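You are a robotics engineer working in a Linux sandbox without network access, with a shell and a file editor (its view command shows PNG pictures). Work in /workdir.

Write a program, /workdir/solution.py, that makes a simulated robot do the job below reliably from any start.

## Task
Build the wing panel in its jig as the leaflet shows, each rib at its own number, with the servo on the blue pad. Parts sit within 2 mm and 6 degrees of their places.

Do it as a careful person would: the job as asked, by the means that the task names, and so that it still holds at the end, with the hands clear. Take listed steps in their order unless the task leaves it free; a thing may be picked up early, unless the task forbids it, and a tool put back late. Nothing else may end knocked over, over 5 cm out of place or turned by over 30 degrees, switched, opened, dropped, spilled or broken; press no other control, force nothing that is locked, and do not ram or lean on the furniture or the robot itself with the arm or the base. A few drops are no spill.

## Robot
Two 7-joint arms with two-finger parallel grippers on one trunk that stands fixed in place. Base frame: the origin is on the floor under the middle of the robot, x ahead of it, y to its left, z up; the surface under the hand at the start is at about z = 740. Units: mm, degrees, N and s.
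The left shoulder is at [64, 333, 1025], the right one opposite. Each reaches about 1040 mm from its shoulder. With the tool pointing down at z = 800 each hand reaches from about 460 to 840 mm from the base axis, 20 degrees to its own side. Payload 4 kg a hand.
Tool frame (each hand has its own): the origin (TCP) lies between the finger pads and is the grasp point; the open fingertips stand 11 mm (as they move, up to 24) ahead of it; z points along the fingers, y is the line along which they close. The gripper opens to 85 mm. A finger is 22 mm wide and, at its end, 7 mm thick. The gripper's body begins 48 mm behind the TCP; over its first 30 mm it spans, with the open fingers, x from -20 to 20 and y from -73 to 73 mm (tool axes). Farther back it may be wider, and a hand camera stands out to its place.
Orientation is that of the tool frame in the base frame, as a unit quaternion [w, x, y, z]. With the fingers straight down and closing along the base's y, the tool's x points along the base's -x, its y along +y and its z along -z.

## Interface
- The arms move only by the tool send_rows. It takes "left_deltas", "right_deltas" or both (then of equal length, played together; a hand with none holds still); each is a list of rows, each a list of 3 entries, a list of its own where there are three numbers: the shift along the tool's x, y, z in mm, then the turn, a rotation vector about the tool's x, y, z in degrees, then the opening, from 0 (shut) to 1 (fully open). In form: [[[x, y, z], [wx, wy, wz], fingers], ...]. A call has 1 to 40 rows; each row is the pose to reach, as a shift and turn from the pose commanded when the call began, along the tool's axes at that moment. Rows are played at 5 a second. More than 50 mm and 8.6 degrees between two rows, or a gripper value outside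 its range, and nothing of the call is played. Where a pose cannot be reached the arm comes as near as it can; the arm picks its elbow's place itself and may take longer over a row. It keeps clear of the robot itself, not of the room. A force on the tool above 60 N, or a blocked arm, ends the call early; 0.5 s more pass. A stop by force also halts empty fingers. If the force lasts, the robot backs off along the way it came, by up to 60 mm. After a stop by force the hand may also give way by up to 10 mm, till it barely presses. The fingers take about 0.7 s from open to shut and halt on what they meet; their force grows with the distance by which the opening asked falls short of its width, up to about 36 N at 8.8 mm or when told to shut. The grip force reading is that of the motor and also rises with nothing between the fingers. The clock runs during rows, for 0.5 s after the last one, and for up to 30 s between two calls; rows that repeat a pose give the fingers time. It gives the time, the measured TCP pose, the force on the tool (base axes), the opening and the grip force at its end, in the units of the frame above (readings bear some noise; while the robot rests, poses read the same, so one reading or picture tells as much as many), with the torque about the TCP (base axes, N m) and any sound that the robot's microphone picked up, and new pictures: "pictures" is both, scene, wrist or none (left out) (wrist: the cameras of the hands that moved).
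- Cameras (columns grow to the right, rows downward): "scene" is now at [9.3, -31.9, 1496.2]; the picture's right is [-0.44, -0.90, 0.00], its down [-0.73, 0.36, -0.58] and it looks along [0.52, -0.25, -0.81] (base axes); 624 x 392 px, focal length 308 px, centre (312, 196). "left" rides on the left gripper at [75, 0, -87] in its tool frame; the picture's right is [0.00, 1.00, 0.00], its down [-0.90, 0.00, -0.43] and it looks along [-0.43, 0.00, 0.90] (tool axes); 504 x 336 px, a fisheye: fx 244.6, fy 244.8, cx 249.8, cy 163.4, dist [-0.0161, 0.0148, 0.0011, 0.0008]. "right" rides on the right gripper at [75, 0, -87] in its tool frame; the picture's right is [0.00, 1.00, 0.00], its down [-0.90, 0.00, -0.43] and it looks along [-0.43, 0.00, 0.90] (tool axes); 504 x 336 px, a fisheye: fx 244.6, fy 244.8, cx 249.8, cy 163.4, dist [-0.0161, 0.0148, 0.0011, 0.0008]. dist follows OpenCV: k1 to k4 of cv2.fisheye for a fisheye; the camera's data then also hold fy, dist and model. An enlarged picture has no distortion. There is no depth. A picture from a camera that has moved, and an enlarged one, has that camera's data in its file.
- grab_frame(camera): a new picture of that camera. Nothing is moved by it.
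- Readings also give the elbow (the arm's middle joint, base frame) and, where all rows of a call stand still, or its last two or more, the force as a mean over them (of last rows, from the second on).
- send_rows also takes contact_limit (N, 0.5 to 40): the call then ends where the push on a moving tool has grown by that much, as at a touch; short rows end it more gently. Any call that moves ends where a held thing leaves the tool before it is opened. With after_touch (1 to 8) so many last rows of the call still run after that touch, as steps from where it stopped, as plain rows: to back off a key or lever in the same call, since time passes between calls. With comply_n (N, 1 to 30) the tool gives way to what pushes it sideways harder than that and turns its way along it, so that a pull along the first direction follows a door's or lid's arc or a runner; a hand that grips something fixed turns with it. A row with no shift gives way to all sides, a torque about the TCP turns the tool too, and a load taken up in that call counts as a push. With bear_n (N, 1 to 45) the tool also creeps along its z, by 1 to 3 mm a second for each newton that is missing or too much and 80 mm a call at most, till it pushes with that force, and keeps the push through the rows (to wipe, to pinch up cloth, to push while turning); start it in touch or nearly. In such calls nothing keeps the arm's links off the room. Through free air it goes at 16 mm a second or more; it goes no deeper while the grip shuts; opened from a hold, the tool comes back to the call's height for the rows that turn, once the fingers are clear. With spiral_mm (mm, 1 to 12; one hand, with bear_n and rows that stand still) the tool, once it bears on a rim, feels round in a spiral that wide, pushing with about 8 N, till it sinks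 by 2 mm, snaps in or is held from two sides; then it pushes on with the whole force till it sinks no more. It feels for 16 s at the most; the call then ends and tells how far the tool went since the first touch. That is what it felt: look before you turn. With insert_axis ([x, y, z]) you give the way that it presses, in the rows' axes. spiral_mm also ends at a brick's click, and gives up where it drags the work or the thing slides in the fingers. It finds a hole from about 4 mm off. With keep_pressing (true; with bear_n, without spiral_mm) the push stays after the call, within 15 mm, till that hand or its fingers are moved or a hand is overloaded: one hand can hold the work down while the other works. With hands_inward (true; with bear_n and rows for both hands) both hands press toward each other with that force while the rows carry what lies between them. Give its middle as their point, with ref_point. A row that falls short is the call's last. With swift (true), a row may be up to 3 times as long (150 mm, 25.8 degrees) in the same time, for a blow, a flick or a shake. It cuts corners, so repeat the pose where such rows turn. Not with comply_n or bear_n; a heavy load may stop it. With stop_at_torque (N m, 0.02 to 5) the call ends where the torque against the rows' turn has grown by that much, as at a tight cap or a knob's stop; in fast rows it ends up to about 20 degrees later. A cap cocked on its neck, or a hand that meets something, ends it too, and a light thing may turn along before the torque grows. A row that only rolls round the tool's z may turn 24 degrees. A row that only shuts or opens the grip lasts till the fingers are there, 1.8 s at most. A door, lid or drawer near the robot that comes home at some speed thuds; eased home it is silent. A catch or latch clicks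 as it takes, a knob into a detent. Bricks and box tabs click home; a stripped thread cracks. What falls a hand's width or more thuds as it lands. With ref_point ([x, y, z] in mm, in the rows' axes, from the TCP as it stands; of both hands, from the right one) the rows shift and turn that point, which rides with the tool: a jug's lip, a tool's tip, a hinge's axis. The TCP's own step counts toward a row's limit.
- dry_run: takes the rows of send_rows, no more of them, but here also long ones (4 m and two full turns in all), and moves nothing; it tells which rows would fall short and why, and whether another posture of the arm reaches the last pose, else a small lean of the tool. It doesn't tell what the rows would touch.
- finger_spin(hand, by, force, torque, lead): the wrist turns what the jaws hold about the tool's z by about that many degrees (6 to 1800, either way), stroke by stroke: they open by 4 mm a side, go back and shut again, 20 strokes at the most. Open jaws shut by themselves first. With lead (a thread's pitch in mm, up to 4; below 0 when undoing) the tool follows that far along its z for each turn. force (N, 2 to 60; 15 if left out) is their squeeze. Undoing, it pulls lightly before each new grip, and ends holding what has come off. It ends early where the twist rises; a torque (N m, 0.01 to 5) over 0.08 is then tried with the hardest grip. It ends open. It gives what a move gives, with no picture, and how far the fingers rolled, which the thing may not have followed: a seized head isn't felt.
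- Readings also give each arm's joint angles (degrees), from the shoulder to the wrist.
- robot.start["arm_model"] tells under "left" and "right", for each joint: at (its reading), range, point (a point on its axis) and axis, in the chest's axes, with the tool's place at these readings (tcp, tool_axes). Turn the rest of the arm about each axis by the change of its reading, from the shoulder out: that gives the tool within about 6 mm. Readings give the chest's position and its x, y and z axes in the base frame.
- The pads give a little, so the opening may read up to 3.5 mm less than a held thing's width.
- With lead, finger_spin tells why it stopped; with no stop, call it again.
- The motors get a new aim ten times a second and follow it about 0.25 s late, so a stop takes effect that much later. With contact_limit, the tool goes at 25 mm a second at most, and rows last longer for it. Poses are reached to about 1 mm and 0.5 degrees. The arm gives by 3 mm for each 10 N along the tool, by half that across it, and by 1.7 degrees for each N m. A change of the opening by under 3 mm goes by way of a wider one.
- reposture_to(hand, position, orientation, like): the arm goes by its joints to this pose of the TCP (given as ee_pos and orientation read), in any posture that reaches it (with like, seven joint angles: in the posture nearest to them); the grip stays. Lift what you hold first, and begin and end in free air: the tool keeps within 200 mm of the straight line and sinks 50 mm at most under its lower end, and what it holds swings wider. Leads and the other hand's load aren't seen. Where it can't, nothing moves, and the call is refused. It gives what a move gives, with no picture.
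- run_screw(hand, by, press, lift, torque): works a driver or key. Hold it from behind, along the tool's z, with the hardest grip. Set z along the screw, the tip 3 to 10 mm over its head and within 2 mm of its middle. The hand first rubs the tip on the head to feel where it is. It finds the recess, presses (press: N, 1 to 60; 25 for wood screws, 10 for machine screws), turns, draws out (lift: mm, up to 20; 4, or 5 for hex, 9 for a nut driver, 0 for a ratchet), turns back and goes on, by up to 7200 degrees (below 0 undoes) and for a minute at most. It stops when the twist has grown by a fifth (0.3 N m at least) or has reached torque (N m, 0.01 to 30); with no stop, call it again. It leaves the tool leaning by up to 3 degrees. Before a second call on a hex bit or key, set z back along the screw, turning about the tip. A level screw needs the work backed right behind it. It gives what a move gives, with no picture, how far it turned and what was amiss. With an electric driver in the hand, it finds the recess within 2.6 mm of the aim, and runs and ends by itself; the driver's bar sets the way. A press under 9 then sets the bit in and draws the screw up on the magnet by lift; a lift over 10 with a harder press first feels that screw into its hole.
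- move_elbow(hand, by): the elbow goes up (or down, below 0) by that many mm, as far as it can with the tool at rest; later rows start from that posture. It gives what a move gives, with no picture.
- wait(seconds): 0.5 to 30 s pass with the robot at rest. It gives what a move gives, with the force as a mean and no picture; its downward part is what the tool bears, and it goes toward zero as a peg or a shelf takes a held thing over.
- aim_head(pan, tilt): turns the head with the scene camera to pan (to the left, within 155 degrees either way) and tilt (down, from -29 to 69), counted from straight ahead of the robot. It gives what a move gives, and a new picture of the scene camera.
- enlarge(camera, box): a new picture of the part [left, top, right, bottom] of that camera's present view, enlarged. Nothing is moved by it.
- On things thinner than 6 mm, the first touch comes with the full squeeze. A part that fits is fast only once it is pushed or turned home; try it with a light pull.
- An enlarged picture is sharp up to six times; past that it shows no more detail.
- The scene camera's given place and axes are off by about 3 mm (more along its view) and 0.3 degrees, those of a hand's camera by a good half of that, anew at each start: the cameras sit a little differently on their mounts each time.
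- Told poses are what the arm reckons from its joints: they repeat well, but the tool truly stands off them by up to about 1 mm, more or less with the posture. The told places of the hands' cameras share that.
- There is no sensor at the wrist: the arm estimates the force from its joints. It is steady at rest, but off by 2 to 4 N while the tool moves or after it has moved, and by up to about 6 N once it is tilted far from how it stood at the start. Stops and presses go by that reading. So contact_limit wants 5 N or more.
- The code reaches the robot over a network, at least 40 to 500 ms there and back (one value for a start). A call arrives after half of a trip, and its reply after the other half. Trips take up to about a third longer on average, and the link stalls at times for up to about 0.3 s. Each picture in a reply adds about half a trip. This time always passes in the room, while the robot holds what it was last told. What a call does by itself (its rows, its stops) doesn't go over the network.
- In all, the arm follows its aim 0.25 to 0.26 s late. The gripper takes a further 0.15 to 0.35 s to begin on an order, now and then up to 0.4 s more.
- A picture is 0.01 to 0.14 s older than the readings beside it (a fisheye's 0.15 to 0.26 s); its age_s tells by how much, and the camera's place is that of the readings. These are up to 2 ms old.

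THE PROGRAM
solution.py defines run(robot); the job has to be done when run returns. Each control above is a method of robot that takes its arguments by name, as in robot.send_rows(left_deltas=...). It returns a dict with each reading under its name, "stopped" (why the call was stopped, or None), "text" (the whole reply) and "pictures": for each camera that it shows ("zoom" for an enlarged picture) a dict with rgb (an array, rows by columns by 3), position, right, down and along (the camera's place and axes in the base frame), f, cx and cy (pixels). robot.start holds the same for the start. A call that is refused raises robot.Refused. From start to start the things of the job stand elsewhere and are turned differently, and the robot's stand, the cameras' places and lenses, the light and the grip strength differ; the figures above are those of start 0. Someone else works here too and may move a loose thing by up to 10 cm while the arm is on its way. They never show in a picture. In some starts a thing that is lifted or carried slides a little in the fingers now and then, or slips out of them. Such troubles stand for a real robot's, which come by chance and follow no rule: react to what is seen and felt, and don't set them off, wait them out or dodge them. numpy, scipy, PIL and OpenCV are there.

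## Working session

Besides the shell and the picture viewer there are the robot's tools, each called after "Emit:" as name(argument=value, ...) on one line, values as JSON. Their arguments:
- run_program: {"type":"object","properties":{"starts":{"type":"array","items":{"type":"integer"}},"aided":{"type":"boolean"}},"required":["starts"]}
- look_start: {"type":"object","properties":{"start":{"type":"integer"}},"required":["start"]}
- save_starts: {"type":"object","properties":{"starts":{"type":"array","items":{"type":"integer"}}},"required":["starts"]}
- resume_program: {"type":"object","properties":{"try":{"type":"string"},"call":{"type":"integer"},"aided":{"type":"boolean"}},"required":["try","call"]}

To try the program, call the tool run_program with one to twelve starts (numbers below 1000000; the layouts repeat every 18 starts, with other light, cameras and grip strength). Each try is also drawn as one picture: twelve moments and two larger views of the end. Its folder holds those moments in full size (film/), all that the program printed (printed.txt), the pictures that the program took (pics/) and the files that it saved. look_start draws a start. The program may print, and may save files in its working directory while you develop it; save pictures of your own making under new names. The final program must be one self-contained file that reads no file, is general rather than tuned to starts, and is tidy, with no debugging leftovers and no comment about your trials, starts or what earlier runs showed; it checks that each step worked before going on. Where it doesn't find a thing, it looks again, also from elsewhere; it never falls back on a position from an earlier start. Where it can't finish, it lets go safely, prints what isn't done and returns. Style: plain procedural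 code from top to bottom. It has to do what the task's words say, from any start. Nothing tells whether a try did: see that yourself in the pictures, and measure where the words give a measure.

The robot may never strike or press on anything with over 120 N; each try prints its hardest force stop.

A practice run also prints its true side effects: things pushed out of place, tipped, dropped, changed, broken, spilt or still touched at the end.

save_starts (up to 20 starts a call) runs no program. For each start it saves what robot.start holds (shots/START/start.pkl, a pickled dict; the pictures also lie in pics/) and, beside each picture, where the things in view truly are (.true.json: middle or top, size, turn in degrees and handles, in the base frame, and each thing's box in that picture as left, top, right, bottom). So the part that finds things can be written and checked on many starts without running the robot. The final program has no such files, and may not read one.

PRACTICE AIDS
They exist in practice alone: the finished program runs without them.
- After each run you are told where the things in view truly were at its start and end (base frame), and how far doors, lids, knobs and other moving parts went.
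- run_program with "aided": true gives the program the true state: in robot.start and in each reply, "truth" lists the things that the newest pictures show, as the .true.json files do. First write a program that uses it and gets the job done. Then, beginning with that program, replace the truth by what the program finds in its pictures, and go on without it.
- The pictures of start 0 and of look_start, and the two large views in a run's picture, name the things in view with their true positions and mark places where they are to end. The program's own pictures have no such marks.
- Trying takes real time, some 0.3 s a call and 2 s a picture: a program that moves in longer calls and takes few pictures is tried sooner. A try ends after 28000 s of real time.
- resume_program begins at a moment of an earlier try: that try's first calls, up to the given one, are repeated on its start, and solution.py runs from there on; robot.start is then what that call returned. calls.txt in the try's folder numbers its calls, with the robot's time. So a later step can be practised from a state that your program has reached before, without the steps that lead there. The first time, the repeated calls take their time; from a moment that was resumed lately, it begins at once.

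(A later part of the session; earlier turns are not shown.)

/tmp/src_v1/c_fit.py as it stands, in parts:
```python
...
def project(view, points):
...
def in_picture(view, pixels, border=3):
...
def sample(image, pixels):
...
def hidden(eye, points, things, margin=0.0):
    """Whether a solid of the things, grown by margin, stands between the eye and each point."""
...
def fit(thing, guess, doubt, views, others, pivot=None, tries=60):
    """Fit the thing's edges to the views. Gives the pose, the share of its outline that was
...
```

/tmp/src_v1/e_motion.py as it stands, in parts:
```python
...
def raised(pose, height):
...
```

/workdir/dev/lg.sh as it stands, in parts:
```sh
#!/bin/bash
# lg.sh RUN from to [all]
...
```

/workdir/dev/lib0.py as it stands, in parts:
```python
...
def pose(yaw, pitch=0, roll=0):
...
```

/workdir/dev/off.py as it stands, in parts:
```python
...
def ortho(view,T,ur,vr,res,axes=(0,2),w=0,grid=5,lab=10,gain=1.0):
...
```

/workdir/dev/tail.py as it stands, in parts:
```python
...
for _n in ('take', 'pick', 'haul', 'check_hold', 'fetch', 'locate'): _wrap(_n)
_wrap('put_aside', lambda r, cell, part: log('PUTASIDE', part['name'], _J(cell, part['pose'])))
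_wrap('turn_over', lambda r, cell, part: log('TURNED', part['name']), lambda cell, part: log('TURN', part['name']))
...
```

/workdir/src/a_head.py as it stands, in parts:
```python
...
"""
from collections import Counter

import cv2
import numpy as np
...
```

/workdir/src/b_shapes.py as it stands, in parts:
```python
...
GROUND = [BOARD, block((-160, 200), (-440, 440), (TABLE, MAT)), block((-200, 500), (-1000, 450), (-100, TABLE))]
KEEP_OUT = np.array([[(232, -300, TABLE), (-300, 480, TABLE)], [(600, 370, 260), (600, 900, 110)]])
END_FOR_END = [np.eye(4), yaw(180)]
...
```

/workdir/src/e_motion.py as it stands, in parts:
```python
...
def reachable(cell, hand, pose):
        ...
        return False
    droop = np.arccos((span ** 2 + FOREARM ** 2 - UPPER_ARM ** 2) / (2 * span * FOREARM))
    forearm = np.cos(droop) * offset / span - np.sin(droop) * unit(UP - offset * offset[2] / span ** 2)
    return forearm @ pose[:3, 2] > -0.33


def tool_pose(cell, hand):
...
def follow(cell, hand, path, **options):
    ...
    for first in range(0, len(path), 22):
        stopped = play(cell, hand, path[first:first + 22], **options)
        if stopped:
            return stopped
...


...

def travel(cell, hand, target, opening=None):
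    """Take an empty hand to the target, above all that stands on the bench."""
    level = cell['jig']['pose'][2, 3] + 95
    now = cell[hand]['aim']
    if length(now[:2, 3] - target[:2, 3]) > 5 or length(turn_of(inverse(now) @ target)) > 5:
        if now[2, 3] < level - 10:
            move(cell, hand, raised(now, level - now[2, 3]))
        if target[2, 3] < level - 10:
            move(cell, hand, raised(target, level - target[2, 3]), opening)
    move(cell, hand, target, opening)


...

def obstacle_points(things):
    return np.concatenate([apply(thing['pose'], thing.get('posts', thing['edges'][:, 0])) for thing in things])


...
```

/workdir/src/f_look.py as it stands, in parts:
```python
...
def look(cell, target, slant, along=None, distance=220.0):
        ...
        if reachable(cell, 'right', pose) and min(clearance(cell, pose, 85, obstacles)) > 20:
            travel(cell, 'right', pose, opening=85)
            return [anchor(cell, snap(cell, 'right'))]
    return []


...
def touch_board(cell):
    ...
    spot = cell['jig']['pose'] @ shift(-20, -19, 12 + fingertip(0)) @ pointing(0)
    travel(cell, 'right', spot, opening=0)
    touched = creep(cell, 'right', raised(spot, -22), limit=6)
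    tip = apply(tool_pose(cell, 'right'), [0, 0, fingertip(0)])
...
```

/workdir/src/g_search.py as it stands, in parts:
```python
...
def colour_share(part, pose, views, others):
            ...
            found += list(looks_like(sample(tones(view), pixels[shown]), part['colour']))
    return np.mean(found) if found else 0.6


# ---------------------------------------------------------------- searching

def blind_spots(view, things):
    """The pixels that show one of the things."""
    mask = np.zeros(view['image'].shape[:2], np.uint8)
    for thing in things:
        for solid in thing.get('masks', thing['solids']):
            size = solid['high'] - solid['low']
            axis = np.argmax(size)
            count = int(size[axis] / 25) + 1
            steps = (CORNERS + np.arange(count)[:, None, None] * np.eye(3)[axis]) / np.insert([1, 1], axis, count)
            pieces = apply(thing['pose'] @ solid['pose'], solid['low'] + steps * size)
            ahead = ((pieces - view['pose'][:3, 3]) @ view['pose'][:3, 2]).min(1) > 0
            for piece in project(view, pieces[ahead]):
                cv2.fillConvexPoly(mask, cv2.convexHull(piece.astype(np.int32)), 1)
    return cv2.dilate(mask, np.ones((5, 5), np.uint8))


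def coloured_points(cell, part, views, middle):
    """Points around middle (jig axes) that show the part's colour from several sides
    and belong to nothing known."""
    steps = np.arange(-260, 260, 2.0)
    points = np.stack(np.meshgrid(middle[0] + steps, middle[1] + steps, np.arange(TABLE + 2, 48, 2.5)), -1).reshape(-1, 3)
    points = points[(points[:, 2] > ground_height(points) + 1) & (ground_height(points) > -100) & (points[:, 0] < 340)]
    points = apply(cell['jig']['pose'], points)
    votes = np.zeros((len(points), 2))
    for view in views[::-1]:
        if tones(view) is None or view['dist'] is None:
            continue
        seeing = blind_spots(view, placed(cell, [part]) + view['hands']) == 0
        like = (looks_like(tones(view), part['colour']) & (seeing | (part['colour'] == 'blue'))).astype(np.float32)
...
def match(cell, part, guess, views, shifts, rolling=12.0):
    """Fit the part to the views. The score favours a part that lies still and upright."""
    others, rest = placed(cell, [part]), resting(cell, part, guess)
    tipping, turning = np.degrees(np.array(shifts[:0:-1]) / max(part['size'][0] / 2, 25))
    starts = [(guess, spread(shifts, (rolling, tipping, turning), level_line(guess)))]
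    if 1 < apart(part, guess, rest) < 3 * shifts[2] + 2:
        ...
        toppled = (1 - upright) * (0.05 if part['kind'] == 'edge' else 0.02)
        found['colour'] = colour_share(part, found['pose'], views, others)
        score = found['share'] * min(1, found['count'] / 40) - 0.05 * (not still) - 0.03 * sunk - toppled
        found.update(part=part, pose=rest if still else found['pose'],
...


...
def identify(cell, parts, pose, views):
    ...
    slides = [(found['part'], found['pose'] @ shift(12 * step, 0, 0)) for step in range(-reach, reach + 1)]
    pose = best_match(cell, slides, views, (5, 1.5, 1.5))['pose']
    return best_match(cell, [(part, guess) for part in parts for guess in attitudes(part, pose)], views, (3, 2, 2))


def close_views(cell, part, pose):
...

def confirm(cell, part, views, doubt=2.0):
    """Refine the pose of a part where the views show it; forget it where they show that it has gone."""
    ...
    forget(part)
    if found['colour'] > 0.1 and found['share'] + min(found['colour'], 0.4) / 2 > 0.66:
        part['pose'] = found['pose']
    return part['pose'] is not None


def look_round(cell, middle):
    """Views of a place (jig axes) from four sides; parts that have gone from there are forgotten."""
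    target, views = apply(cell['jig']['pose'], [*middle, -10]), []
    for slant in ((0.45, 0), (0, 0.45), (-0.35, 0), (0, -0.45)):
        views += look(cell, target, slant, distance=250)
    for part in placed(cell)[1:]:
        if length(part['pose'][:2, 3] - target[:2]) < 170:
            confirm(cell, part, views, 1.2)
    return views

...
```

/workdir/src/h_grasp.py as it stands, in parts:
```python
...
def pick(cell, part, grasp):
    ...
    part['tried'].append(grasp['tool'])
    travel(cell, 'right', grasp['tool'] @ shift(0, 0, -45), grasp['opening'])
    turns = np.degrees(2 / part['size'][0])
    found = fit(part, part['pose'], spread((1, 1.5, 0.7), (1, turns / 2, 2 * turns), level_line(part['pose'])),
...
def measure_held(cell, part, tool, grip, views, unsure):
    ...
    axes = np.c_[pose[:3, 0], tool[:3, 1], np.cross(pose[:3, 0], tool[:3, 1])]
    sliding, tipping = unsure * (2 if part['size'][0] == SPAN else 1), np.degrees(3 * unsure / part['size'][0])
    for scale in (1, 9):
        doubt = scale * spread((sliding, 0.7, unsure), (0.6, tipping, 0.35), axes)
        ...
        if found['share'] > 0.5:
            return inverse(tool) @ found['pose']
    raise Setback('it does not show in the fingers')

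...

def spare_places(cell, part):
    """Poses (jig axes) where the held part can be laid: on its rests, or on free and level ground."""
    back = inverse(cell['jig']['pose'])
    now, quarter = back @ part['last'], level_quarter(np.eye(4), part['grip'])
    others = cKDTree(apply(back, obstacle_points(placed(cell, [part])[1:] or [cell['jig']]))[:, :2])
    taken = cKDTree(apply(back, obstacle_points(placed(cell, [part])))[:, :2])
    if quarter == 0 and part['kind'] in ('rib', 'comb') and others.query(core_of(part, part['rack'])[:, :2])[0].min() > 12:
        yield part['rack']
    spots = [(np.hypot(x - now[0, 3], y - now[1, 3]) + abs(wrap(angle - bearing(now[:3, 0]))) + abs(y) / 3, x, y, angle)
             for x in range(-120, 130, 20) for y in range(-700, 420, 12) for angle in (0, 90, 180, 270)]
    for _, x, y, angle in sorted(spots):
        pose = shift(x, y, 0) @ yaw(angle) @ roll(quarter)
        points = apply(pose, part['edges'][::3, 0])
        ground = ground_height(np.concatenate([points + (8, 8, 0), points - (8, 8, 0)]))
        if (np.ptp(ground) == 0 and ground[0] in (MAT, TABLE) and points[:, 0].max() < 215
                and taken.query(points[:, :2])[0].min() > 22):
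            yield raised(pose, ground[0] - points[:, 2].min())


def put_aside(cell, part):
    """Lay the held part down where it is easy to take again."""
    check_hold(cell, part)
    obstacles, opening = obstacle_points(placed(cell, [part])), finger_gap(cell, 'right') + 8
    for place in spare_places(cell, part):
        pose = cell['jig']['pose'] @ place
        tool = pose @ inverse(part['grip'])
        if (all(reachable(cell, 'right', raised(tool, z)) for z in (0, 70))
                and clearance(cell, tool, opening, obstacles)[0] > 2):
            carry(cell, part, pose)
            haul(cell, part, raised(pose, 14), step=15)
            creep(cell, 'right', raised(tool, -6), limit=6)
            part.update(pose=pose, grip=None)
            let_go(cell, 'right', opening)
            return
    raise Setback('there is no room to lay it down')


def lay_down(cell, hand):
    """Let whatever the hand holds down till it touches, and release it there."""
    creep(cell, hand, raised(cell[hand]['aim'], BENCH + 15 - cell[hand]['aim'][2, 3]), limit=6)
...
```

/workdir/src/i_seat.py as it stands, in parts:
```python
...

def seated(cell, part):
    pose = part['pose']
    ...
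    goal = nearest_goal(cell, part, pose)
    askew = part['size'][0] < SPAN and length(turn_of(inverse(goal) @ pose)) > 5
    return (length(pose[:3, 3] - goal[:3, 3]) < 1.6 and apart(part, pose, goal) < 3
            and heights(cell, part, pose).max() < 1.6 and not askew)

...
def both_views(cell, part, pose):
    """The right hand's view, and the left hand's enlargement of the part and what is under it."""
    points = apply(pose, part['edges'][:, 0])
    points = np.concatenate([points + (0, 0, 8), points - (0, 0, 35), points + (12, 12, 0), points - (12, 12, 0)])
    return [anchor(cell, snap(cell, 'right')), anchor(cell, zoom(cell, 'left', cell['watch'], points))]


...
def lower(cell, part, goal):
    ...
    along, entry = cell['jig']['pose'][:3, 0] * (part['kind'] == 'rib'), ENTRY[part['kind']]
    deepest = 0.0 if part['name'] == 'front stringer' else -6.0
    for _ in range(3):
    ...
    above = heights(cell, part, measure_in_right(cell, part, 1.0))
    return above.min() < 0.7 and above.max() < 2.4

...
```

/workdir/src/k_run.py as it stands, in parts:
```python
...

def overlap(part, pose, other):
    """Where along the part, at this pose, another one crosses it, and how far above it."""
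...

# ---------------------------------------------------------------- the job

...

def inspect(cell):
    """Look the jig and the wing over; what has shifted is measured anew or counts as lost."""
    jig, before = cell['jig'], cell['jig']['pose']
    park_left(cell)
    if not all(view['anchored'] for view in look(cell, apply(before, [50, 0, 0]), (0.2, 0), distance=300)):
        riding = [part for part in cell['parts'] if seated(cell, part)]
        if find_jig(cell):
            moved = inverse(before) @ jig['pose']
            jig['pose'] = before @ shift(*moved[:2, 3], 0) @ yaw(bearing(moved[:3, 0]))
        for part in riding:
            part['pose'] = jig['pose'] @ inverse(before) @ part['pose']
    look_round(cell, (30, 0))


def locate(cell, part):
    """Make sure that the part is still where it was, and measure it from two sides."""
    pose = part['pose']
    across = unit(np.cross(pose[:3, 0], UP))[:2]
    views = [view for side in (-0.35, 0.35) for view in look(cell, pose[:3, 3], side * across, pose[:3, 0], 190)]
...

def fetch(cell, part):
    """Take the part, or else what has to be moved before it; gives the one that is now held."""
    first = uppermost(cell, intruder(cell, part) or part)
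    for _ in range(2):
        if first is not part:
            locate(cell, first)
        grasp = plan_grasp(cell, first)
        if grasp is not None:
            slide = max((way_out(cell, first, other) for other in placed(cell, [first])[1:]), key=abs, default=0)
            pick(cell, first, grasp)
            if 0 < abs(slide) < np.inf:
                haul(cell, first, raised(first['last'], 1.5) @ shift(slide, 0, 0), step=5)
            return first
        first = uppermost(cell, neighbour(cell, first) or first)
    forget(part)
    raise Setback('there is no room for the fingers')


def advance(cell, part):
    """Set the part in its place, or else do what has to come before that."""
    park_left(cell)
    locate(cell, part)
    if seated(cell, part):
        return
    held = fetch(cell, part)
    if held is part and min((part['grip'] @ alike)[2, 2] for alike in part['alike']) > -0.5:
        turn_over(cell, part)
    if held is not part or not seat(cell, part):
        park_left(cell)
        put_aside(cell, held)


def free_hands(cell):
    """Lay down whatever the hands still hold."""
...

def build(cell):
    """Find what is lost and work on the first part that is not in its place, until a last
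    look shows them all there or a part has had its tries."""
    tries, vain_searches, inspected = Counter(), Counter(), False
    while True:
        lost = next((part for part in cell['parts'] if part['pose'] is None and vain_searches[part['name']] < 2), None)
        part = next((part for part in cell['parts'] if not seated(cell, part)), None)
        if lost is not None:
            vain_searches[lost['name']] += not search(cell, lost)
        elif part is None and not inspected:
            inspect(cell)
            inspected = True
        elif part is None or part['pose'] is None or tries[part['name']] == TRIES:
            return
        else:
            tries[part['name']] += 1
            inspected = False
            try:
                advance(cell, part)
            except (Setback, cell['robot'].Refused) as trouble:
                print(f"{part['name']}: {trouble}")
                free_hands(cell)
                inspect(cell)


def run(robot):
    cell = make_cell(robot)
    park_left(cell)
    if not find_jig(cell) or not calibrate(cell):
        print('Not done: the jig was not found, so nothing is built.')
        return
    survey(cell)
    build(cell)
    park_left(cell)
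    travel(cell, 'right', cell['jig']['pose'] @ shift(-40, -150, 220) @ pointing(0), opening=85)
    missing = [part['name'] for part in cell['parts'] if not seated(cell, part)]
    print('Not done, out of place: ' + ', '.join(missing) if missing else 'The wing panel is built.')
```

```bash
cd /workdir; dev/lg.sh 015_start26 1817 2010 | grep "dark\|INSP\|====\|grasp\|SETB"; echo; dev/lg.sh 015_start28 900 3000 | grep "====\|SEAT\|INSPECTED\|stringer\|carbon" | grep -v held | head -50; python3 - <<'E'
import json,glob
for s in (0,7,14):
    th={}
    for cam in ('scene','left','right'):
        for t in json.load(open('/workdir/shots/%d/pics/000_%s.true.json'%(s,cam)))['things']: th[(t['name'],tuple(t['centre']))]=t
    r1=[t for t in th.values() if t['name']=='wing rib' and abs(t['size'][1]-170)<1][0]
    J=(r1['centre'][0]-102,r1['centre'][1]-305,767)
    print(s,[(t['name'],[round(a-b) for a,b in zip(t['centre'],J)],t['size']) for t in th.values() if not any(k in t['name'] for k in('rib','spar','string','edge','servo'))])
E
```

```text
1817.2 SETBACK in take the fingers missed it
1817.2 INSPECT
1836.4 confirm dark comb True 0.73/0.30 303 [ 0. 0. 18.] y-90.0 p-0.2 r7 
1836.4 INSPECTED unseated ['dark comb', 'front stringer', 'rear stringer'] lost ['front stringer']
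1963.7 ===== dark comb
1986.9 confirm dark comb True 0.68/0.58 127 [ 0.1 0.3 17.4] y-89.9 p-0.2 r4 
1991.9 grasp carbon spar ('cost 1.7 open 14.0 w 5.0', False, array([19. , -0. , -4.1]), 'h90 s0')
2007.1 SETBACK in put_aside there is no room to lay it down
2007.1 SETBACK in put_aside there is no room to lay it down

 910.4 LOWER front stringer True
 914.0 confirm front stringer True 0.84/0.96 267 [-21.9 0.1 26.2] y-90.0 p0.0 r5 S
 914.0 SEAT front stringer True [ 0.86 0.06 0.16 -0.01 -4.63 0.02] True
 914.0 ===== rear stringer
 927.8 confirm rear stringer True 0.87/0.97 348 [ 10.3 -392.8 -4. ] y-180.0 p-0.0 r0 
 927.8 grasp rear stringer ('cost 0.9 open 16.0 w 4.0', False, array([-19. , 0. , -3.1]), 'h-0 s0')
 954.1 LOWER rear stringer True
 957.7 confirm rear stringer True 0.76/0.90 258 [24.8 0.6 28.5] y-90.0 p0.0 r7 S
 957.7 SEAT rear stringer True [ 0.81 0.55 0.45 -0.02 -7.44 0.03] True
 981.2 confirm carbon spar True 0.67/0.44 614 [ 0.8 0.7 28.6] y90.0 p0.1 r5 S
 981.2 confirm front stringer True 0.80/0.62 605 [-22.1 0.4 26.7] y-89.9 p0.0 r-1 S
 981.2 confirm rear stringer True 0.78/0.71 629 [25. 1.5 29.2] y-90.0 p-0.0 r8 
 981.2 INSPECTED unseated ['rear stringer'] lost []
 981.2 ===== rear stringer
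 990.5 confirm rear stringer True 0.80/0.76 347 [24.7 2.2 29.4] y-89.9 p0.0 r2 
 990.5 grasp rear stringer ('cost 2.0 open 8.7 w 4.0', False, array([19. , -0. , -3.2]), 'h90 s0')
1016.9 LOWER rear stringer False
1024.9 LOWER rear stringer True
1028.5 confirm rear stringer True 0.76/0.91 261 [24.2 -1.8 28.4] y-89.7 p0.0 r6 
1028.5 SEAT rear stringer True [ 0.2 -1.75 0.45 -0.02 -6.38 0.26] False
1028.5 ===== rear stringer
1039.2 confirm rear stringer True 0.80/0.60 345 [24.1 -1.7 29.4] y-89.7 p0.1 r2 
1039.2 grasp rear stringer ('cost 2.0 open 8.7 w 4.0', False, array([19. , -0. , -3.2]), 'h-90 s0')
1064.0 LOWER rear stringer False
1073.4 LOWER rear stringer True
1077.1 confirm rear stringer True 0.75/0.80 258 [24.6 -0.6 28.4] y-90.0 p-0.0 r3 S
1077.1 SEAT rear stringer True [ 0.58 -0.56 0.35 0.02 -3.34 0.04] True
1099.8 confirm carbon spar True 0.69/0.46 614 [ 0.5 0.7 28.7] y90.1 p0.1 r7 S
1099.8 confirm front stringer True 0.80/0.49 594 [-22.4 0.5 26.7] y-89.9 p0.0 r-5 S
1099.8 confirm rear stringer True 0.76/0.57 626 [24.9 -1. 29.1] y-90.0 p0.0 r6 
1099.8 INSPECTED unseated ['rear stringer'] lost []
1099.8 ===== rear stringer
1108.5 confirm rear stringer True 0.80/0.75 342 [24.5 -1.6 29.6] y-90.0 p-0.0 r1 
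1108.5 grasp rear stringer ('cost 2.2 open 12.1 w 4.0', False, array([-19. , 0. , -3.1]), 'h90 s0')
1138.5 LOWER rear stringer True
1142.1 confirm rear stringer True 0.74/0.79 261 [24.3 -0.4 28.4] y89.9 p0.0 r-5 S
1142.1 SEAT rear stringer True [ 0.34 -0.36 0.44 0.01 -4.81 -0.1 ] True
1164.5 confirm carbon spar True 0.71/0.49 621 [ 0. 0.8 28.7] y89.8 p0.1 r7 S
1164.5 confirm front stringer True 0.82/0.62 606 [-22.8 0.7 26.9] y-90.2 p0.0 r-6 S
1164.5 confirm rear stringer True 0.78/0.76 627 [24.5 -1.3 29.3] y89.8 p-0.0 r-6 
1164.5 INSPECTED unseated ['rear stringer'] lost []
1164.5 ===== rear stringer
1172.2 confirm rear stringer True 0.79/0.79 343 [24.3 -2.3 29.5] y89.8 p0.1 r-2 
1172.2 grasp rear stringer ('cost 2.5 open 12.2 w 4.0', False, array([19. , -0. , -3.2]), 'h-90 s0')
1201.6 LOWER rear stringer True
1205.2 confirm rear stringer True 0.77/0.89 256 [23.8 0.1 28.4] y-90.1 p0.0 r6 S
1205.2 SEAT rear stringer True [-0.17 0.12 0.38 -0.05 -5.65 -0.07] True
1227.8 confirm carbon spar True 0.71/0.46 625 [-0.4 0.8 28.7] y90.0 p0.1 r8 S
1227.8 confirm front stringer True 0.81/0.57 613 [-23.1 0.8 27. ] y-90.1 p0.1 r-7 S
1227.8 confirm rear stringer True 0.77/0.72 627 [23.9 -0.1 29.3] y-90.1 p0.0 r6 S
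0 []
7 []
14 []
```

```bash
cd /workdir; python3 - <<'E'
exec(open('/workdir/dev/off.py').read())
ims=[]
for run in ('015_start25','015_start14','015_start19'):
    v=load_view(run,5); 
    ims.append(ortho(v,v['jig'],(-300,300),(250,700),0.9,axes=(0,1),w=-27,grid=50,lab=100))
grid_save(ims,3)
E
```

```text
(no output)
```

View /workdir/v/m.png

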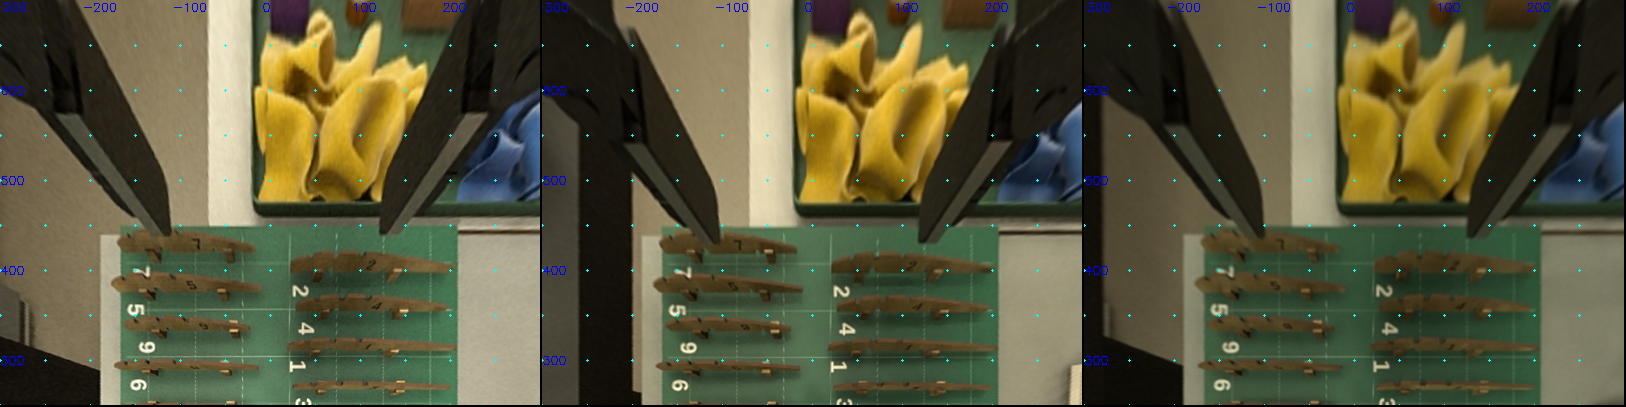

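```bash
cd /workdir; cp -r src src_015; cat dev/sub.py; cat > /tmp/ed1.py <<'E'
import sys; sys.path.insert(0,'/workdir/dev')
from sub import sub
sub('b_shapes.py',"(-300, 480, TABLE)]","(-45, 478, TABLE)]")
# posture
sub('e_motion.py',"""    droop = np.arccos((span ** 2 + FOREARM ** 2 - UPPER_ARM ** 2) / (2 * span * FOREARM))
    forearm = np.cos(droop) * offset / span - np.sin(droop) * unit(UP - offset * offset[2] / span ** 2)
    return forearm @ pose[:3, 2] > -0.33
""","""    droop = np.arccos((span ** 2 + FOREARM ** 2 - UPPER_ARM ** 2) / (2 * span * FOREARM))
    forearm = np.cos(droop) * offset / span - np.sin(droop) * unit(UP - offset * offset[2] / span ** 2)
    elbow_ahead = (offset - FOREARM * forearm)[:2] @ unit(offset[:2])
    return forearm @ pose[:3, 2] > -0.33 and elbow_ahead > 0.2 * UPPER_ARM
""")
sub('e_motion.py',"""        stopped = play(cell, hand, path[first:first + 22], **options)
""","""        stopped = play(cell, hand, path[max(0, first - 1):first + 22], **options)
""")
sub('e_motion.py',"""def travel(cell, hand, target, opening=None):
    \"\"\"Take an empty hand to the target, above all that stands on the bench.\"\"\"
    level = cell['jig']['pose'][2, 3] + 95
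    now = cell[hand]['aim']
    if length(now[:2, 3] - target[:2, 3]) > 5 or length(turn_of(inverse(now) @ target)) > 5:
        if now[2, 3] < level - 10:
            move(cell, hand, raised(now, level - now[2, 3]))
        if target[2, 3] < level - 10:
            move(cell, hand, raised(target, level - target[2, 3]), opening)
    move(cell, hand, target, opening)
""","""def contorted(cell):
    \"\"\"Whether the right elbow has swung round behind the shoulder.\"\"\"
    joints = cell['reply']['right_joint angles']
    return joints[1] < -5 or max(abs(joints[0]), abs(joints[2])) > 110


def unwind(cell):
    \"\"\"Bring the right arm back into its ordinary posture, high above the bench.\"\"\"
    now = cell['right']['aim']
    move(cell, 'right', raised(now, max(0, BENCH + 240 - now[2, 3])))
    cell['reply'] = cell['robot'].reposture_to(hand='right', position=[450, -330, BENCH + 290],
                                               orientation=[0, 1, 0, 0], like=[0, 20, 0, 95, 0, 65, 0])
    cell['right']['aim'] = tool_pose(cell, 'right')


def travel(cell, target, opening):
    \"\"\"Take the empty right hand to the target, above all that stands on the bench; whether it got there.\"\"\"
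    level = cell['jig']['pose'][2, 3] + 95
    for _ in range(2):
        if contorted(cell):
            unwind(cell)
        now = cell['right']['aim']
        if length(now[:2, 3] - target[:2, 3]) > 5 or length(turn_of(inverse(now) @ target)) > 5:
            if now[2, 3] < level - 10:
                move(cell, 'right', raised(now, level - now[2, 3]))
            if target[2, 3] < level - 10:
                move(cell, 'right', raised(target, level - target[2, 3]), opening)
        if not contorted(cell):
            stopped = move(cell, 'right', target, opening)
            if not contorted(cell):
                return not stopped
    return False
""")
sub('f_look.py',"""            travel(cell, 'right', pose, opening=85)
            return [anchor(cell, snap(cell, 'right'))]
    return []
""","""            travel(cell, pose, 85)
            return [anchor(cell, snap(cell, 'right'))]
    return []
""")
sub('f_look.py',"""    travel(cell, 'right', spot, opening=0)
    touched = creep(""","""    touched = travel(cell, spot, 0) and creep(""")
sub('h_grasp.py',"""    travel(cell, 'right', grasp['tool'] @ shift(0, 0, -45), grasp['opening'])
""","""    if not travel(cell, grasp['tool'] @ shift(0, 0, -45), grasp['opening']):
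        raise Setback('the hand did not get there')
""")
sub('k_run.py',"""travel(cell, 'right', cell['jig']['pose'] @ shift(-40, -150, 220) @ pointing(0), opening=85)""","""travel(cell, cell['jig']['pose'] @ shift(0, -150, 220) @ pointing(0), 85)""")
E
python3 /tmp/ed1.py; python3 - <<'E'
exec(open('/workdir/dev/off.py').read())
# joint stats of the right arm in good runs, and lean model check
import os
for run in ('015_start19','015_start22','015_start29','015_start14','015_start30','015_start32'):
    J=[];L=[]
    for f in sorted(glob.glob('/workdir/runs/%s/v*.pkl'%run))[::3]:
        s=pickle.load(open(f,'rb'))['state']; J.append(s['right_joint angles'])
    J=np.array(J); print(run,J.min(0),J.max(0))
E
```

```text
def sub(f,a,b):
    f='/workdir/src/'+f; s=open(f).read(); assert s.count(a)==1,(f,s.count(a),a); open(f,'w').write(s.replace(a,b))
015_start19 [ -83.7    3.   -68.7   31.3  -25.    13.7 -123.5] [ 47.5  81.1  19.4 131.   39.9  95.4 117.8]
015_start22 [ -67.9    1.5  -56.4   28.8  -31.2   12.8 -110.5] [ 56.8  67.5  53.1 136.   42.4  86.4 112.6]
015_start29 [-121.9  -80.3 -113.5   52.8  -76.4  -26.2 -146.3] [ 75.1  64.3  55.3 142.7  70.9  77.7 109.8]
015_start14 [ -78.2   -3.7  -50.7   38.6  -48.    23.5 -133.7] [ 90.3  78.1  63.1 140.4  47.1 104.2 130.4]
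015_start30 [-175.6  -93.4 -143.8   53.3  -95.8   34.   -55.1] [  5.9  57.9  15.8 141.7  29.2  94.1 175.6]
015_start32 [-175.6  -92.7 -143.7   37.8  -82.9   36.3  -61.2] [ 10.9  78.6  16.6 138.6  25.8 102.5 174.9]
```

```bash
cd /workdir; cat > /tmp/ed2.py <<'E'
import sys; sys.path.insert(0,'/workdir/dev')
from sub import sub
# --- ends of plain strips
sub('g_search.py',"""    return np.mean(found) if found else 0.6

""","""    return np.mean(found) if found else 0.6


def lengthwise(cell, part, pose, views):
    \"\"\"The pose of a plain strip, slid along itself to where its colour ends in the views.
    Only enlarged views are trusted with small slides.\"\"\"
    in_holders = part['kind'] == 'edge' and length(pose[:3, 3] - nearest_goal(cell, part, pose)[:3, 3]) < 30
    if part['kind'] not in ('top', 'edge') or in_holders:
        return pose
    steps = np.linspace(-50, 25, 376)
    inner = steps < -25.1
    slides, least = steps[~inner], 3.5
    score = -(slides / 15) ** 2
    for view, end in product(views, (-1, 1)):
        eye = view['pose'][:3, 3]
        sight = np.abs(apply(inverse(pose), eye) - (end * SPAN / 2, 0, 0)) + 1e-6
        overhang = sight[0] * np.min(part['size'][1:] / 2 / sight[1:])
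        points = apply(pose, np.outer(end * (SPAN / 2 + overhang + steps), (1, 0, 0)))
        pixels = project(view, points)
        shown = in_picture(view, pixels) & ~hidden(eye, points, placed(cell, [part]) + view['hands'], 0.5)
        if np.sum(shown & inner) > 25 and sight[0] < 0.85 * length(sight):
            red, green, blue = np.log(sample(view['image'], pixels) + 15).T
            tone = np.c_[red - green, blue - green, 0.35 * green]
            unlike = np.sum((tone - np.median(tone[shown & inner], 0)) ** 2, 1)
            sharpness = min(4, length(pixels[-1] - pixels[0]) / np.ptp(steps))
            score += 0.2 * sharpness ** 2 * np.cumsum(shown * (0.5 - unlike / (unlike + 0.15 ** 2)))[~inner][::end]
            if sharpness > 2.2 and shown[np.abs(steps) < 3].all():
                least = 0
    weights = np.exp(3 * (score - score.max()))
    slide = weights @ slides / weights.sum()
    return pose @ shift(slide * (abs(slide) > least), 0, 0)

""")
sub('a_head.py',"from collections import Counter\n","from collections import Counter\nfrom itertools import product\n")
sub('g_search.py',"""    tipping, turning = np.degrees(np.array(shifts[:0:-1]) / max(part['size'][0] / 2, 25))
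""","""    shifts = (0.2, *shifts[1:]) if part['kind'] == 'top' else shifts
    tipping, turning = np.degrees(np.array(shifts[:0:-1]) / max(part['size'][0] / 2, 25))
    taken = cKDTree(np.concatenate([core_of(other) for other in others[1:]] + [np.zeros((1, 3))]))
""")
sub('g_search.py',"""        found['colour'] = colour_share(part, found['pose'], views, others)
""","""        found['share'] -= max(0, np.mean(taken.query(core_of(part, found['pose']))[0] < 3.3) - 0.3)
        found['colour'] = colour_share(part, found['pose'], views, others)
""")
sub('g_search.py','''    """Fit the part to the views. The score favours a part that lies still and upright."""''',
'''    """Fit the part to the views. The score favours a part that lies still and upright where no other one is."""''')
sub('g_search.py',"""    pose = best_match(cell, slides, views, (5, 1.5, 1.5))['pose']
    return""","""    pose = best_match(cell, slides, views, (5, 1.5, 1.5))['pose']
    for _ in range(3):
        pose = lengthwise(cell, found['part'], pose, views)
    return""")
sub('g_search.py',"""def confirm(cell, part, views, doubt=2.0):""","""def confirm(cell, part, views, doubt=2.0, needed=0.66):""")
sub('g_search.py',"""found['share'] + min(found['colour'], 0.4) / 2 > 0.66:
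        part['pose'] = found['pose']""","""found['share'] + min(found['colour'], 0.4) / 2 > needed:
        part['pose'] = lengthwise(cell, part, found['pose'], views)""")
sub('g_search.py',"""    \"\"\"Views of a place (jig axes) from four sides; parts that have gone from there are forgotten.\"\"\"
""","""    \"\"\"Views of a place (jig axes) from four sides; parts that have gone from there are forgotten.
    A part that was seen home from close by stays so unless these views clearly show otherwise.\"\"\"
""")
sub('g_search.py',"""        if length(part['pose'][:2, 3] - target[:2]) < 170:
            confirm(cell, part, views, 1.2)
""","""        before, home = part['pose'], seated(cell, part)
        if length(before[:2, 3] - target[:2]) < 170:
            confirm(cell, part, views, 1.2, 0.55 if home else 0.66)
            if home and seated(cell, part, slack=1.0):
                part['pose'] = before
""")
sub('i_seat.py',"def seated(cell, part):","def seated(cell, part, slack=0.0):")
sub('i_seat.py',"""length(turn_of(inverse(goal) @ pose)) > 5
    return (length(pose[:3, 3] - goal[:3, 3]) < 1.6 and apart(part, pose, goal) < 3
            and heights(cell, part, pose).max() < 1.6 and not askew)""","""length(turn_of(inverse(goal) @ pose)) > 5 + 3 * slack
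    return (length(pose[:3, 3] - goal[:3, 3]) < 1.6 + slack and apart(part, pose, goal) < 3 + slack
            and heights(cell, part, pose).max() < 1.6 + slack and not askew)""")
sub('i_seat.py',"""    \"\"\"The right hand's view, and the left hand's enlargement of the part and what is under it.\"\"\"
    points = apply(pose, part['edges'][:, 0])
    points = np.concatenate([points + (0, 0, 8), points - (0, 0, 35), points + (12, 12, 0), points - (12, 12, 0)])
    return [anchor(cell, snap(cell, 'right')), anchor(cell, zoom(cell, 'left', cell['watch'], points))]
""","""    \"\"\"The right hand's view, and the left hand's enlargements of the part and of a strip's near end.\"\"\"
    points, views = apply(pose, part['edges'][:, 0]), [snap(cell, 'right')]
    margins = np.array([(0, 0, 8), (0, 0, -35), (12, 12, 0), (-12, -12, 0)])[:, None]
    views.append(zoom(cell, 'left', cell['watch'], (points + margins).reshape(-1, 3)))
    if part['size'][0] == SPAN:
        end = np.sign(pose[1, 0]) * np.array([[SPAN / 2 - 45, 0, 0], [SPAN / 2 + 25, 0, 0]])
        views.append(zoom(cell, 'left', cell['watch'], apply(pose, end)))
    return [anchor(cell, view) for view in views]
""")
sub('i_seat.py',"deepest = 0.0 if","deepest = -0.5 if")
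sub('i_seat.py',"above.min() < 0.7 and","above.min() < 0.9 and")
sub('h_grasp.py',"""    sliding, tipping = unsure * (2 if part['size'][0] == SPAN else 1), np.degrees(3 * unsure / part['size'][0])
""","""    sliding = unsure * dict(top=0.1, comb=2, edge=2).get(part['kind'], 1)
    tipping = np.degrees(3 * unsure / part['size'][0])
""")
sub('h_grasp.py',"""            return inverse(tool) @ found['pose']
    raise""","""            return inverse(tool) @ lengthwise(cell, part, found['pose'], views)
    raise""")
# --- spare places
s=open('/workdir/src/h_grasp.py').read()
a=s.index("def spare_places"); b=s.index("def lay_down")
s=s[:a]+'''def spare_places(cell, part):
    """Poses where the held part can be laid: on free rests, the widest first, or on free and level ground."""
    jig, face = cell['jig']['pose'], roll(level_quarter(np.eye(4), part['grip']))
    now, width = inverse(jig) @ part['last'], np.ptp(apply(face, part['handle'])[:, 1])
    taken = cKDTree(apply(inverse(jig), obstacle_points(placed(cell, [part])))[:, :2])
    for host, end in product(sorted(cell['parts'], key=lambda host: -host['size'][1]), END_FOR_END):
        suits = host['size'][0] == part['size'][0] and host['size'][1] > width - 0.1 and part['kind'] != 'servo'
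        if suits and all(gap_between(part, jig @ host['rack'], other) > 14 for other in placed(cell, [part])[1:]):
            yield resting(cell, part, jig @ host['rack'] @ end @ face)
    spots = [(np.hypot(x - now[0, 3], y - now[1, 3]) + abs(wrap(angle - bearing(now[:3, 0]))) + abs(y) / 3, x, y, angle)
             for x in range(-120, 130, 20) for y in range(-700, 420, 12) for angle in (0, 90, 180, 270)]
    for _, x, y, angle in sorted(spots):
        pose = shift(x, y, 0) @ yaw(angle) @ face
        points = apply(pose, part['edges'][::3, 0])
        ground = ground_height(np.concatenate([points + (8, 8, 0), points - (8, 8, 0)]))
        if (np.ptp(ground) == 0 and ground[0] in (MAT, TABLE) and points[:, 0].max() < 215
                and taken.query(points[:, :2])[0].min() > 22):
            yield jig @ raised(pose, ground[0] - points[:, 2].min())


def put_aside(cell, part, wanted=None):
    """Lay the held part down where it is easy to take again, and well away from a wanted one."""
    check_hold(cell, part)
    obstacles, opening = obstacle_points(placed(cell, [part])), finger_gap(cell, 'right') + 8
    for pose in spare_places(cell, part):
        tool = pose @ inverse(part['grip'])
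        if (all(reachable(cell, 'right', raised(tool, z)) for z in (0, 70))
                and clearance(cell, tool, opening, obstacles)[0] > 2
                and (wanted is None or wanted['pose'] is None or gap_between(part, pose, wanted) > 50)):
            carry(cell, part, pose)
            haul(cell, part, raised(pose, 14), step=15)
            creep(cell, 'right', raised(tool, -6), limit=6)
            part.update(pose=pose, grip=None)
            let_go(cell, 'right', opening)
            return
    raise Setback('there is no room to lay it down')


'''+s[b:]
open('/workdir/src/h_grasp.py','w').write(s)
sub('e_motion.py',"""def obstacle_points(things):""","""def gap_between(part, pose, other):
    \"\"\"The distance, seen from above, between the middles of the part at a pose and of another one.\"\"\"
    return cKDTree(core_of(other)[:, :2]).query(core_of(part, pose)[:, :2])[0].min()


def obstacle_points(things):""")
s=open('/workdir/src/k_run.py').read()
a=s.index("def overlap"); b=s.index("# ---------------------------------------------------------------- the job")
s=s[:a]+'''def lies_on(other, part):
    offsets = core_of(other)[:, None] - core_of(part)
    crossing = length(offsets[..., :2]) < 4
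    return crossing.any() and offsets[crossing][:, 2].mean() > 1.5


def uppermost(cell, part):
    """The part itself if it can be lifted, or else the top one of those that lie on it."""
    for _ in cell['parts']:
        part = next((other for other in placed(cell, [part])[:0:-1] if lies_on(other, part)), part)
    return part


def intruder(cell, part):
    """A later part that lies across this one's place."""
    later = cell['parts'][[other is part for other in cell['parts']].index(True) + 1:]
    goal = cell['jig']['pose'] @ part['place']
    return next((other for other in later if other['pose'] is not None and gap_between(part, goal, other) < 4), None)


def neighbour(cell, part):
    """The nearest part that could be in the way of the fingers."""
    gaps = [(gap_between(part, part['pose'], other) + 15 * seated(cell, other), other)
            for other in placed(cell, [part])[1:]]
    return min(gaps + [(40, None)], key=lambda pair: pair[0])[1]


def drag(cell, part):
    """Draw a part that lies flat into the open, with the shut fingertips pressed on it; whether it was tried."""
    pose, obstacles = part['pose'], obstacle_points(placed(cell, [part]))
    own, core = apply(pose, part['handle']), core_of(part)
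    tall = cKDTree(obstacles[obstacles[:, 2] > own[:, 2].min() + 1, :2])
    middle = own[length(own - pose[:3, 3]) < 40]
    gaps = tall.query(own[:, :2])[0].min(), tall.query(middle[:, :2])[0].min()
    options = []
    for angle in range(0, 360, 30):
        for way in np.outer(np.arange(3, 70, 3), yaw(bearing(pose[:3, 0]) + angle)[:3, 0]):
            if tall.query((own + way)[:, :2])[0].min() < min(gaps[0] - 1, 3):
                break
            options.append((min(tall.query((middle + way)[:, :2])[0].min(), 18) - length(way) / 15, way))
    gain, way = max(options, key=lambda option: option[0], default=(0, None))
    if np.ptp(own[:, 2]) > 10 or gain < gaps[1] + 3:
        return False
    tip = np.r_[core[:, :2].mean(0), middle[:, 2].max()]
    tools = [shift(tip + side * unit(way) + fingertip(0) * UP) @ pointing(bearing(pose[:3, 0]) + angle)
             for side in (0, 4) for angle in (0, 90, 180, 270)]
    rooms = [min(clearance(cell, shift(t * way) @ tool, 0, obstacles)[0] for t in (0, 0.5, 1))
             * reachable(cell, 'right', tool) for tool in tools]
    tool = tools[np.argmax(np.minimum(rooms, 3))]
    if max(rooms) < 0.5 or not travel(cell, raised(tool, 24), 0):
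        return False
    creep(cell, 'right', raised(tool, -6), limit=6)
    follow(cell, 'right', waypoints(cell, 'right', shift(way) @ cell['right']['aim'], 3.5), bear_n=7)
    move(cell, 'right', raised(cell['right']['aim'], 40), step=15)
    part['pose'] = shift(way) @ pose
    return True


'''+s[b:]
a=s.index("def inspect"); b=s.index("def locate")
s=s[:a]+'''def inspect(cell):
    """Look the jig and the wing over; what has shifted is measured anew or counts as lost."""
    jig, before = cell['jig'], cell['jig']['pose']
    travel(cell, before @ camera_at([70, 0, 250], 0, 12), 85)
    found = fit(jig, before, spread((5, 5, 0.5), (0.1, 0.1, 1)), [snap(cell, 'right')], placed(cell)[1:])
    if found['share'] > 0.5:
        jig['pose'] = found['pose']
    else:
        find_jig(cell)
    moved = inverse(before) @ jig['pose']
    moved = shift(*moved[:2, 3], 0) @ yaw(bearing(moved[:3, 0]))
    jig['pose'] = before @ moved if length(moved[:2, 3]) + 4 * length(turn_of(moved)) > 3 else before
    for part in placed(cell)[1:]:
        part['pose'] = jig['pose'] @ inverse(before) @ part['pose']
    look_round(cell, (30, 0))


'''+s[b:]
a=s.index("def fetch"); b=s.index("def free_hands")
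s=s[:a]+'''def fetch(cell, part):
    """Take the part, or else move what has to be moved before it; gives the one that is now held, if any."""
    first = uppermost(cell, intruder(cell, part) or part)
    for _ in range(2):
        if first is not part:
            locate(cell, first)
        grasp = plan_grasp(cell, first)
        if grasp is not None:
            pick(cell, first, grasp)
            return first
        if drag(cell, first):
            return None
        first = uppermost(cell, neighbour(cell, first) or first)
    forget(part)
    raise Setback('there is no room for the fingers')


def advance(cell, part):
    """Set the part in its place, or else do what has to come before that."""
    park_left(cell)
    locate(cell, part)
    held = None if seated(cell, part) else fetch(cell, part)
    if held is part and min((part['grip'] @ alike)[2, 2] for alike in part['alike']) > -0.5:
        turn_over(cell, part)
    if held is not None and not (held is part and seat(cell, part)):
        park_left(cell)
        put_aside(cell, held, part)


'''+s[b:]
a=s.index("def build")
s=s[:a]+'''def build(cell):
    """Find what is lost and work on the first part that is not in its place, until a last
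    look shows them all there or the tries are used up."""
    tries, searches, setbacks, troubled, inspected = Counter(), Counter(), 0, False, False
    while setbacks < 3 * TRIES:
        lost = next((part for part in cell['parts'] if part['pose'] is None and searches[part['name']] < TRIES), None)
        part = next((part for part in cell['parts'] if not seated(cell, part)), None)
        try:
            if troubled or (part is None and not inspected):
                troubled, inspected = False, True
                free_hands(cell)
                inspect(cell)
            elif lost is not None:
                searches[lost['name']] += 1 if search(cell, lost) else TRIES / 2
            elif part is None or part['pose'] is None or tries[part['name']] == TRIES:
                return
            else:
                tries[part['name']] += 1
                inspected = False
                advance(cell, part)
        except (Setback, cell['robot'].Refused) as trouble:
            print(f"{part['name'] if part else 'last look'}: {trouble}")
            setbacks, troubled = setbacks + 1, True


def run(robot):
    cell = make_cell(robot)
    try:
        park_left(cell)
        if find_jig(cell) and calibrate(cell):
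            survey(cell)
            build(cell)
            free_hands(cell)
            travel(cell, cell['jig']['pose'] @ shift(0, -150, 220) @ pointing(0), 85)
        else:
            print('The jig was not found.')
    except robot.Refused as refusal:
        print(refusal)
    missing = [part['name'] for part in cell['parts'] if not seated(cell, part)]
    print('Not done, out of place: ' + ', '.join(missing) if missing else 'The wing panel is built.')
'''
open('/workdir/src/k_run.py','w').write(s)
E
python3 /tmp/ed2.py; sed -i "s/_wrap('put_aside', lambda r, cell, part:/_wrap('put_aside', lambda r, cell, part, *a:/" dev/tail.py; cat >> dev/tail.py <<'E'
_wrap('unwind', lambda r, cell: log('UNWOUND', cell['reply']['right_joint angles']), lambda cell: log('UNWIND', cell['reply']['right_joint angles']))
_wrap('drag', lambda r, cell, part: log('DRAG', part['name'], r, _J(cell, part['pose'])))
_wrap('lengthwise', lambda r, cell, part, pose, views: log('  ends %.2f' % (inverse(pose) @ r)[0, 3]) if r is not pose else None)
_wrap('inspect', lambda r, cell: log('  jig now', cell['jig']['pose'][:3, 3], turn_of(cell['jig']['pose'])))
E
time python3 dev/t_lay.py 8 11 12 14 17 1 4 9 16
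```

```text
== start 8 [ 620. -330.]
    carbon spar [ 114.  -425.   -15.5] y159.0 p0.0 r0 true z -16.0 tilt 0
    front stringer [  64.  -444.   -16.5] y167.0 p2.8 r0 true z -17.0 tilt 11
    rear stringer [  43.  -448.   -17.3] y-13.0 p-2.5 r0 true z -17.0 tilt 10
    carbon spar cost 2.8 open 17.0 at 11 True h-21 s16 0s
    front stringer cost 26.7 open 17.7 at 162 True h-12 s45 1s
    rear stringer cost 1.7 open 16.0 at -20 True h-13 s5 0s
== start 11 [ 420. -280.]
    front stringer [  23. -533.  -25.] y24.0 p0.0 r0 true z -25.0 tilt 0
    rear stringer [  63. -543.  -25.] y-155.0 p0.0 r0 true z -25.0 tilt 0
    front stringer cost 1.1 open 12.0 at 19 True h24 s0 0s
    rear stringer cost 1.1 open 16.0 at -19 True h25 s0 0s
== start 12 [ 420. -330.]
    red comb [  21.  -517.   -22.5] y169.0 p0.0 r0 true z -23.0 tilt 0
    red comb cost 0.6 open 15.0 at -9 True h-11 s0 0s
== start 14 [ 420. -230.]
    dark comb [  66.  -488.   -20.5] y-6.0 p0.0 r0 true z -20.0 tilt 0
    dark comb cost 0.6 open 17.0 at 9 False h-6 s0 0s
== start 17 [ 520. -280.]
    carbon spar [ 111.  -389.   -15.5] y10.0 p0.0 r0 true z -16.0 tilt 0
    rear stringer [  24. -541.  -25.] y-22.0 p0.0 r0 true z -25.0 tilt 0
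    front stringer [  20. -422.   -4.] y-180.0 p0.0 r0 true z -4.0 tilt 0
    FIRST front stringer for carbon spar
    carbon spar cost 0.9 open 16.0 at -19 False h0 s0 0s
    front stringer cost 0.9 open 16.0 at -19 False h0 s0 0s
    rear stringer cost 0.8 open 16.0 at 19 True h-22 s0 0s
== start 1 [ 520. -330.]
    dark comb [-176.  -166.   -20.5] y89.0 p0.0 r0 true z -20.0 tilt 0
    carbon spar [ -17.  -366.   -15.5] y5.0 p0.0 r0 true z -16.0 tilt 0
    rear stringer [ 130. -497.  -25.] y178.0 p0.0 r0 true z -25.0 tilt 0
    front stringer [  20. -422.   -4.] y-180.0 p0.0 r0 true z -4.0 tilt 0
    dark comb cost 1.1 open 13.0 at -0 True h-91 s0 0s
    carbon spar cost 0.9 open 17.0 at 19 True h5 s0 0s
    front stringer cost 0.9 open 16.0 at -19 False h0 s0 0s
    rear stringer cost 2.7 open 16.0 at 20 True h178 s10 0s
== start 4 [ 470. -280.]
    carbon spar [  79.  -453.   -17.2] y-16.0 p-2.4 r0 true z -17.0 tilt 8
    rear stringer [  74.  -468.   -18.8] y-20.0 p-2.1 r0 true z -19.0 tilt 6
    carbon spar cost 2.5 open 13.0 at 19 False h-16 s2 0s
    rear stringer cost 0.8 open 16.0 at 19 False h-20 s2 0s
== start 9 [ 520. -280.]
    front stringer [ -14. -427.  -16.] y-12.0 p0.0 r0 true z -16.0 tilt 0
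    rear stringer [  17. -530.  -25.] y162.0 p0.0 r0 true z -25.0 tilt 0
    front stringer cost 0.8 open 12.0 at -19 True h-12 s0 0s
    rear stringer cost 0.8 open 16.0 at -19 True h-18 s0 0s
== start 16 [ 520. -280.]
    dark comb [ 113.  -477.   -20.5] y15.0 p0.0 r0 true z -20.0 tilt 0
    dark comb cost 0.7 open 17.0 at -10 False h15 s0 0s
real	0m22.626s
user	0m22.537s
sys	0m0.160s
```

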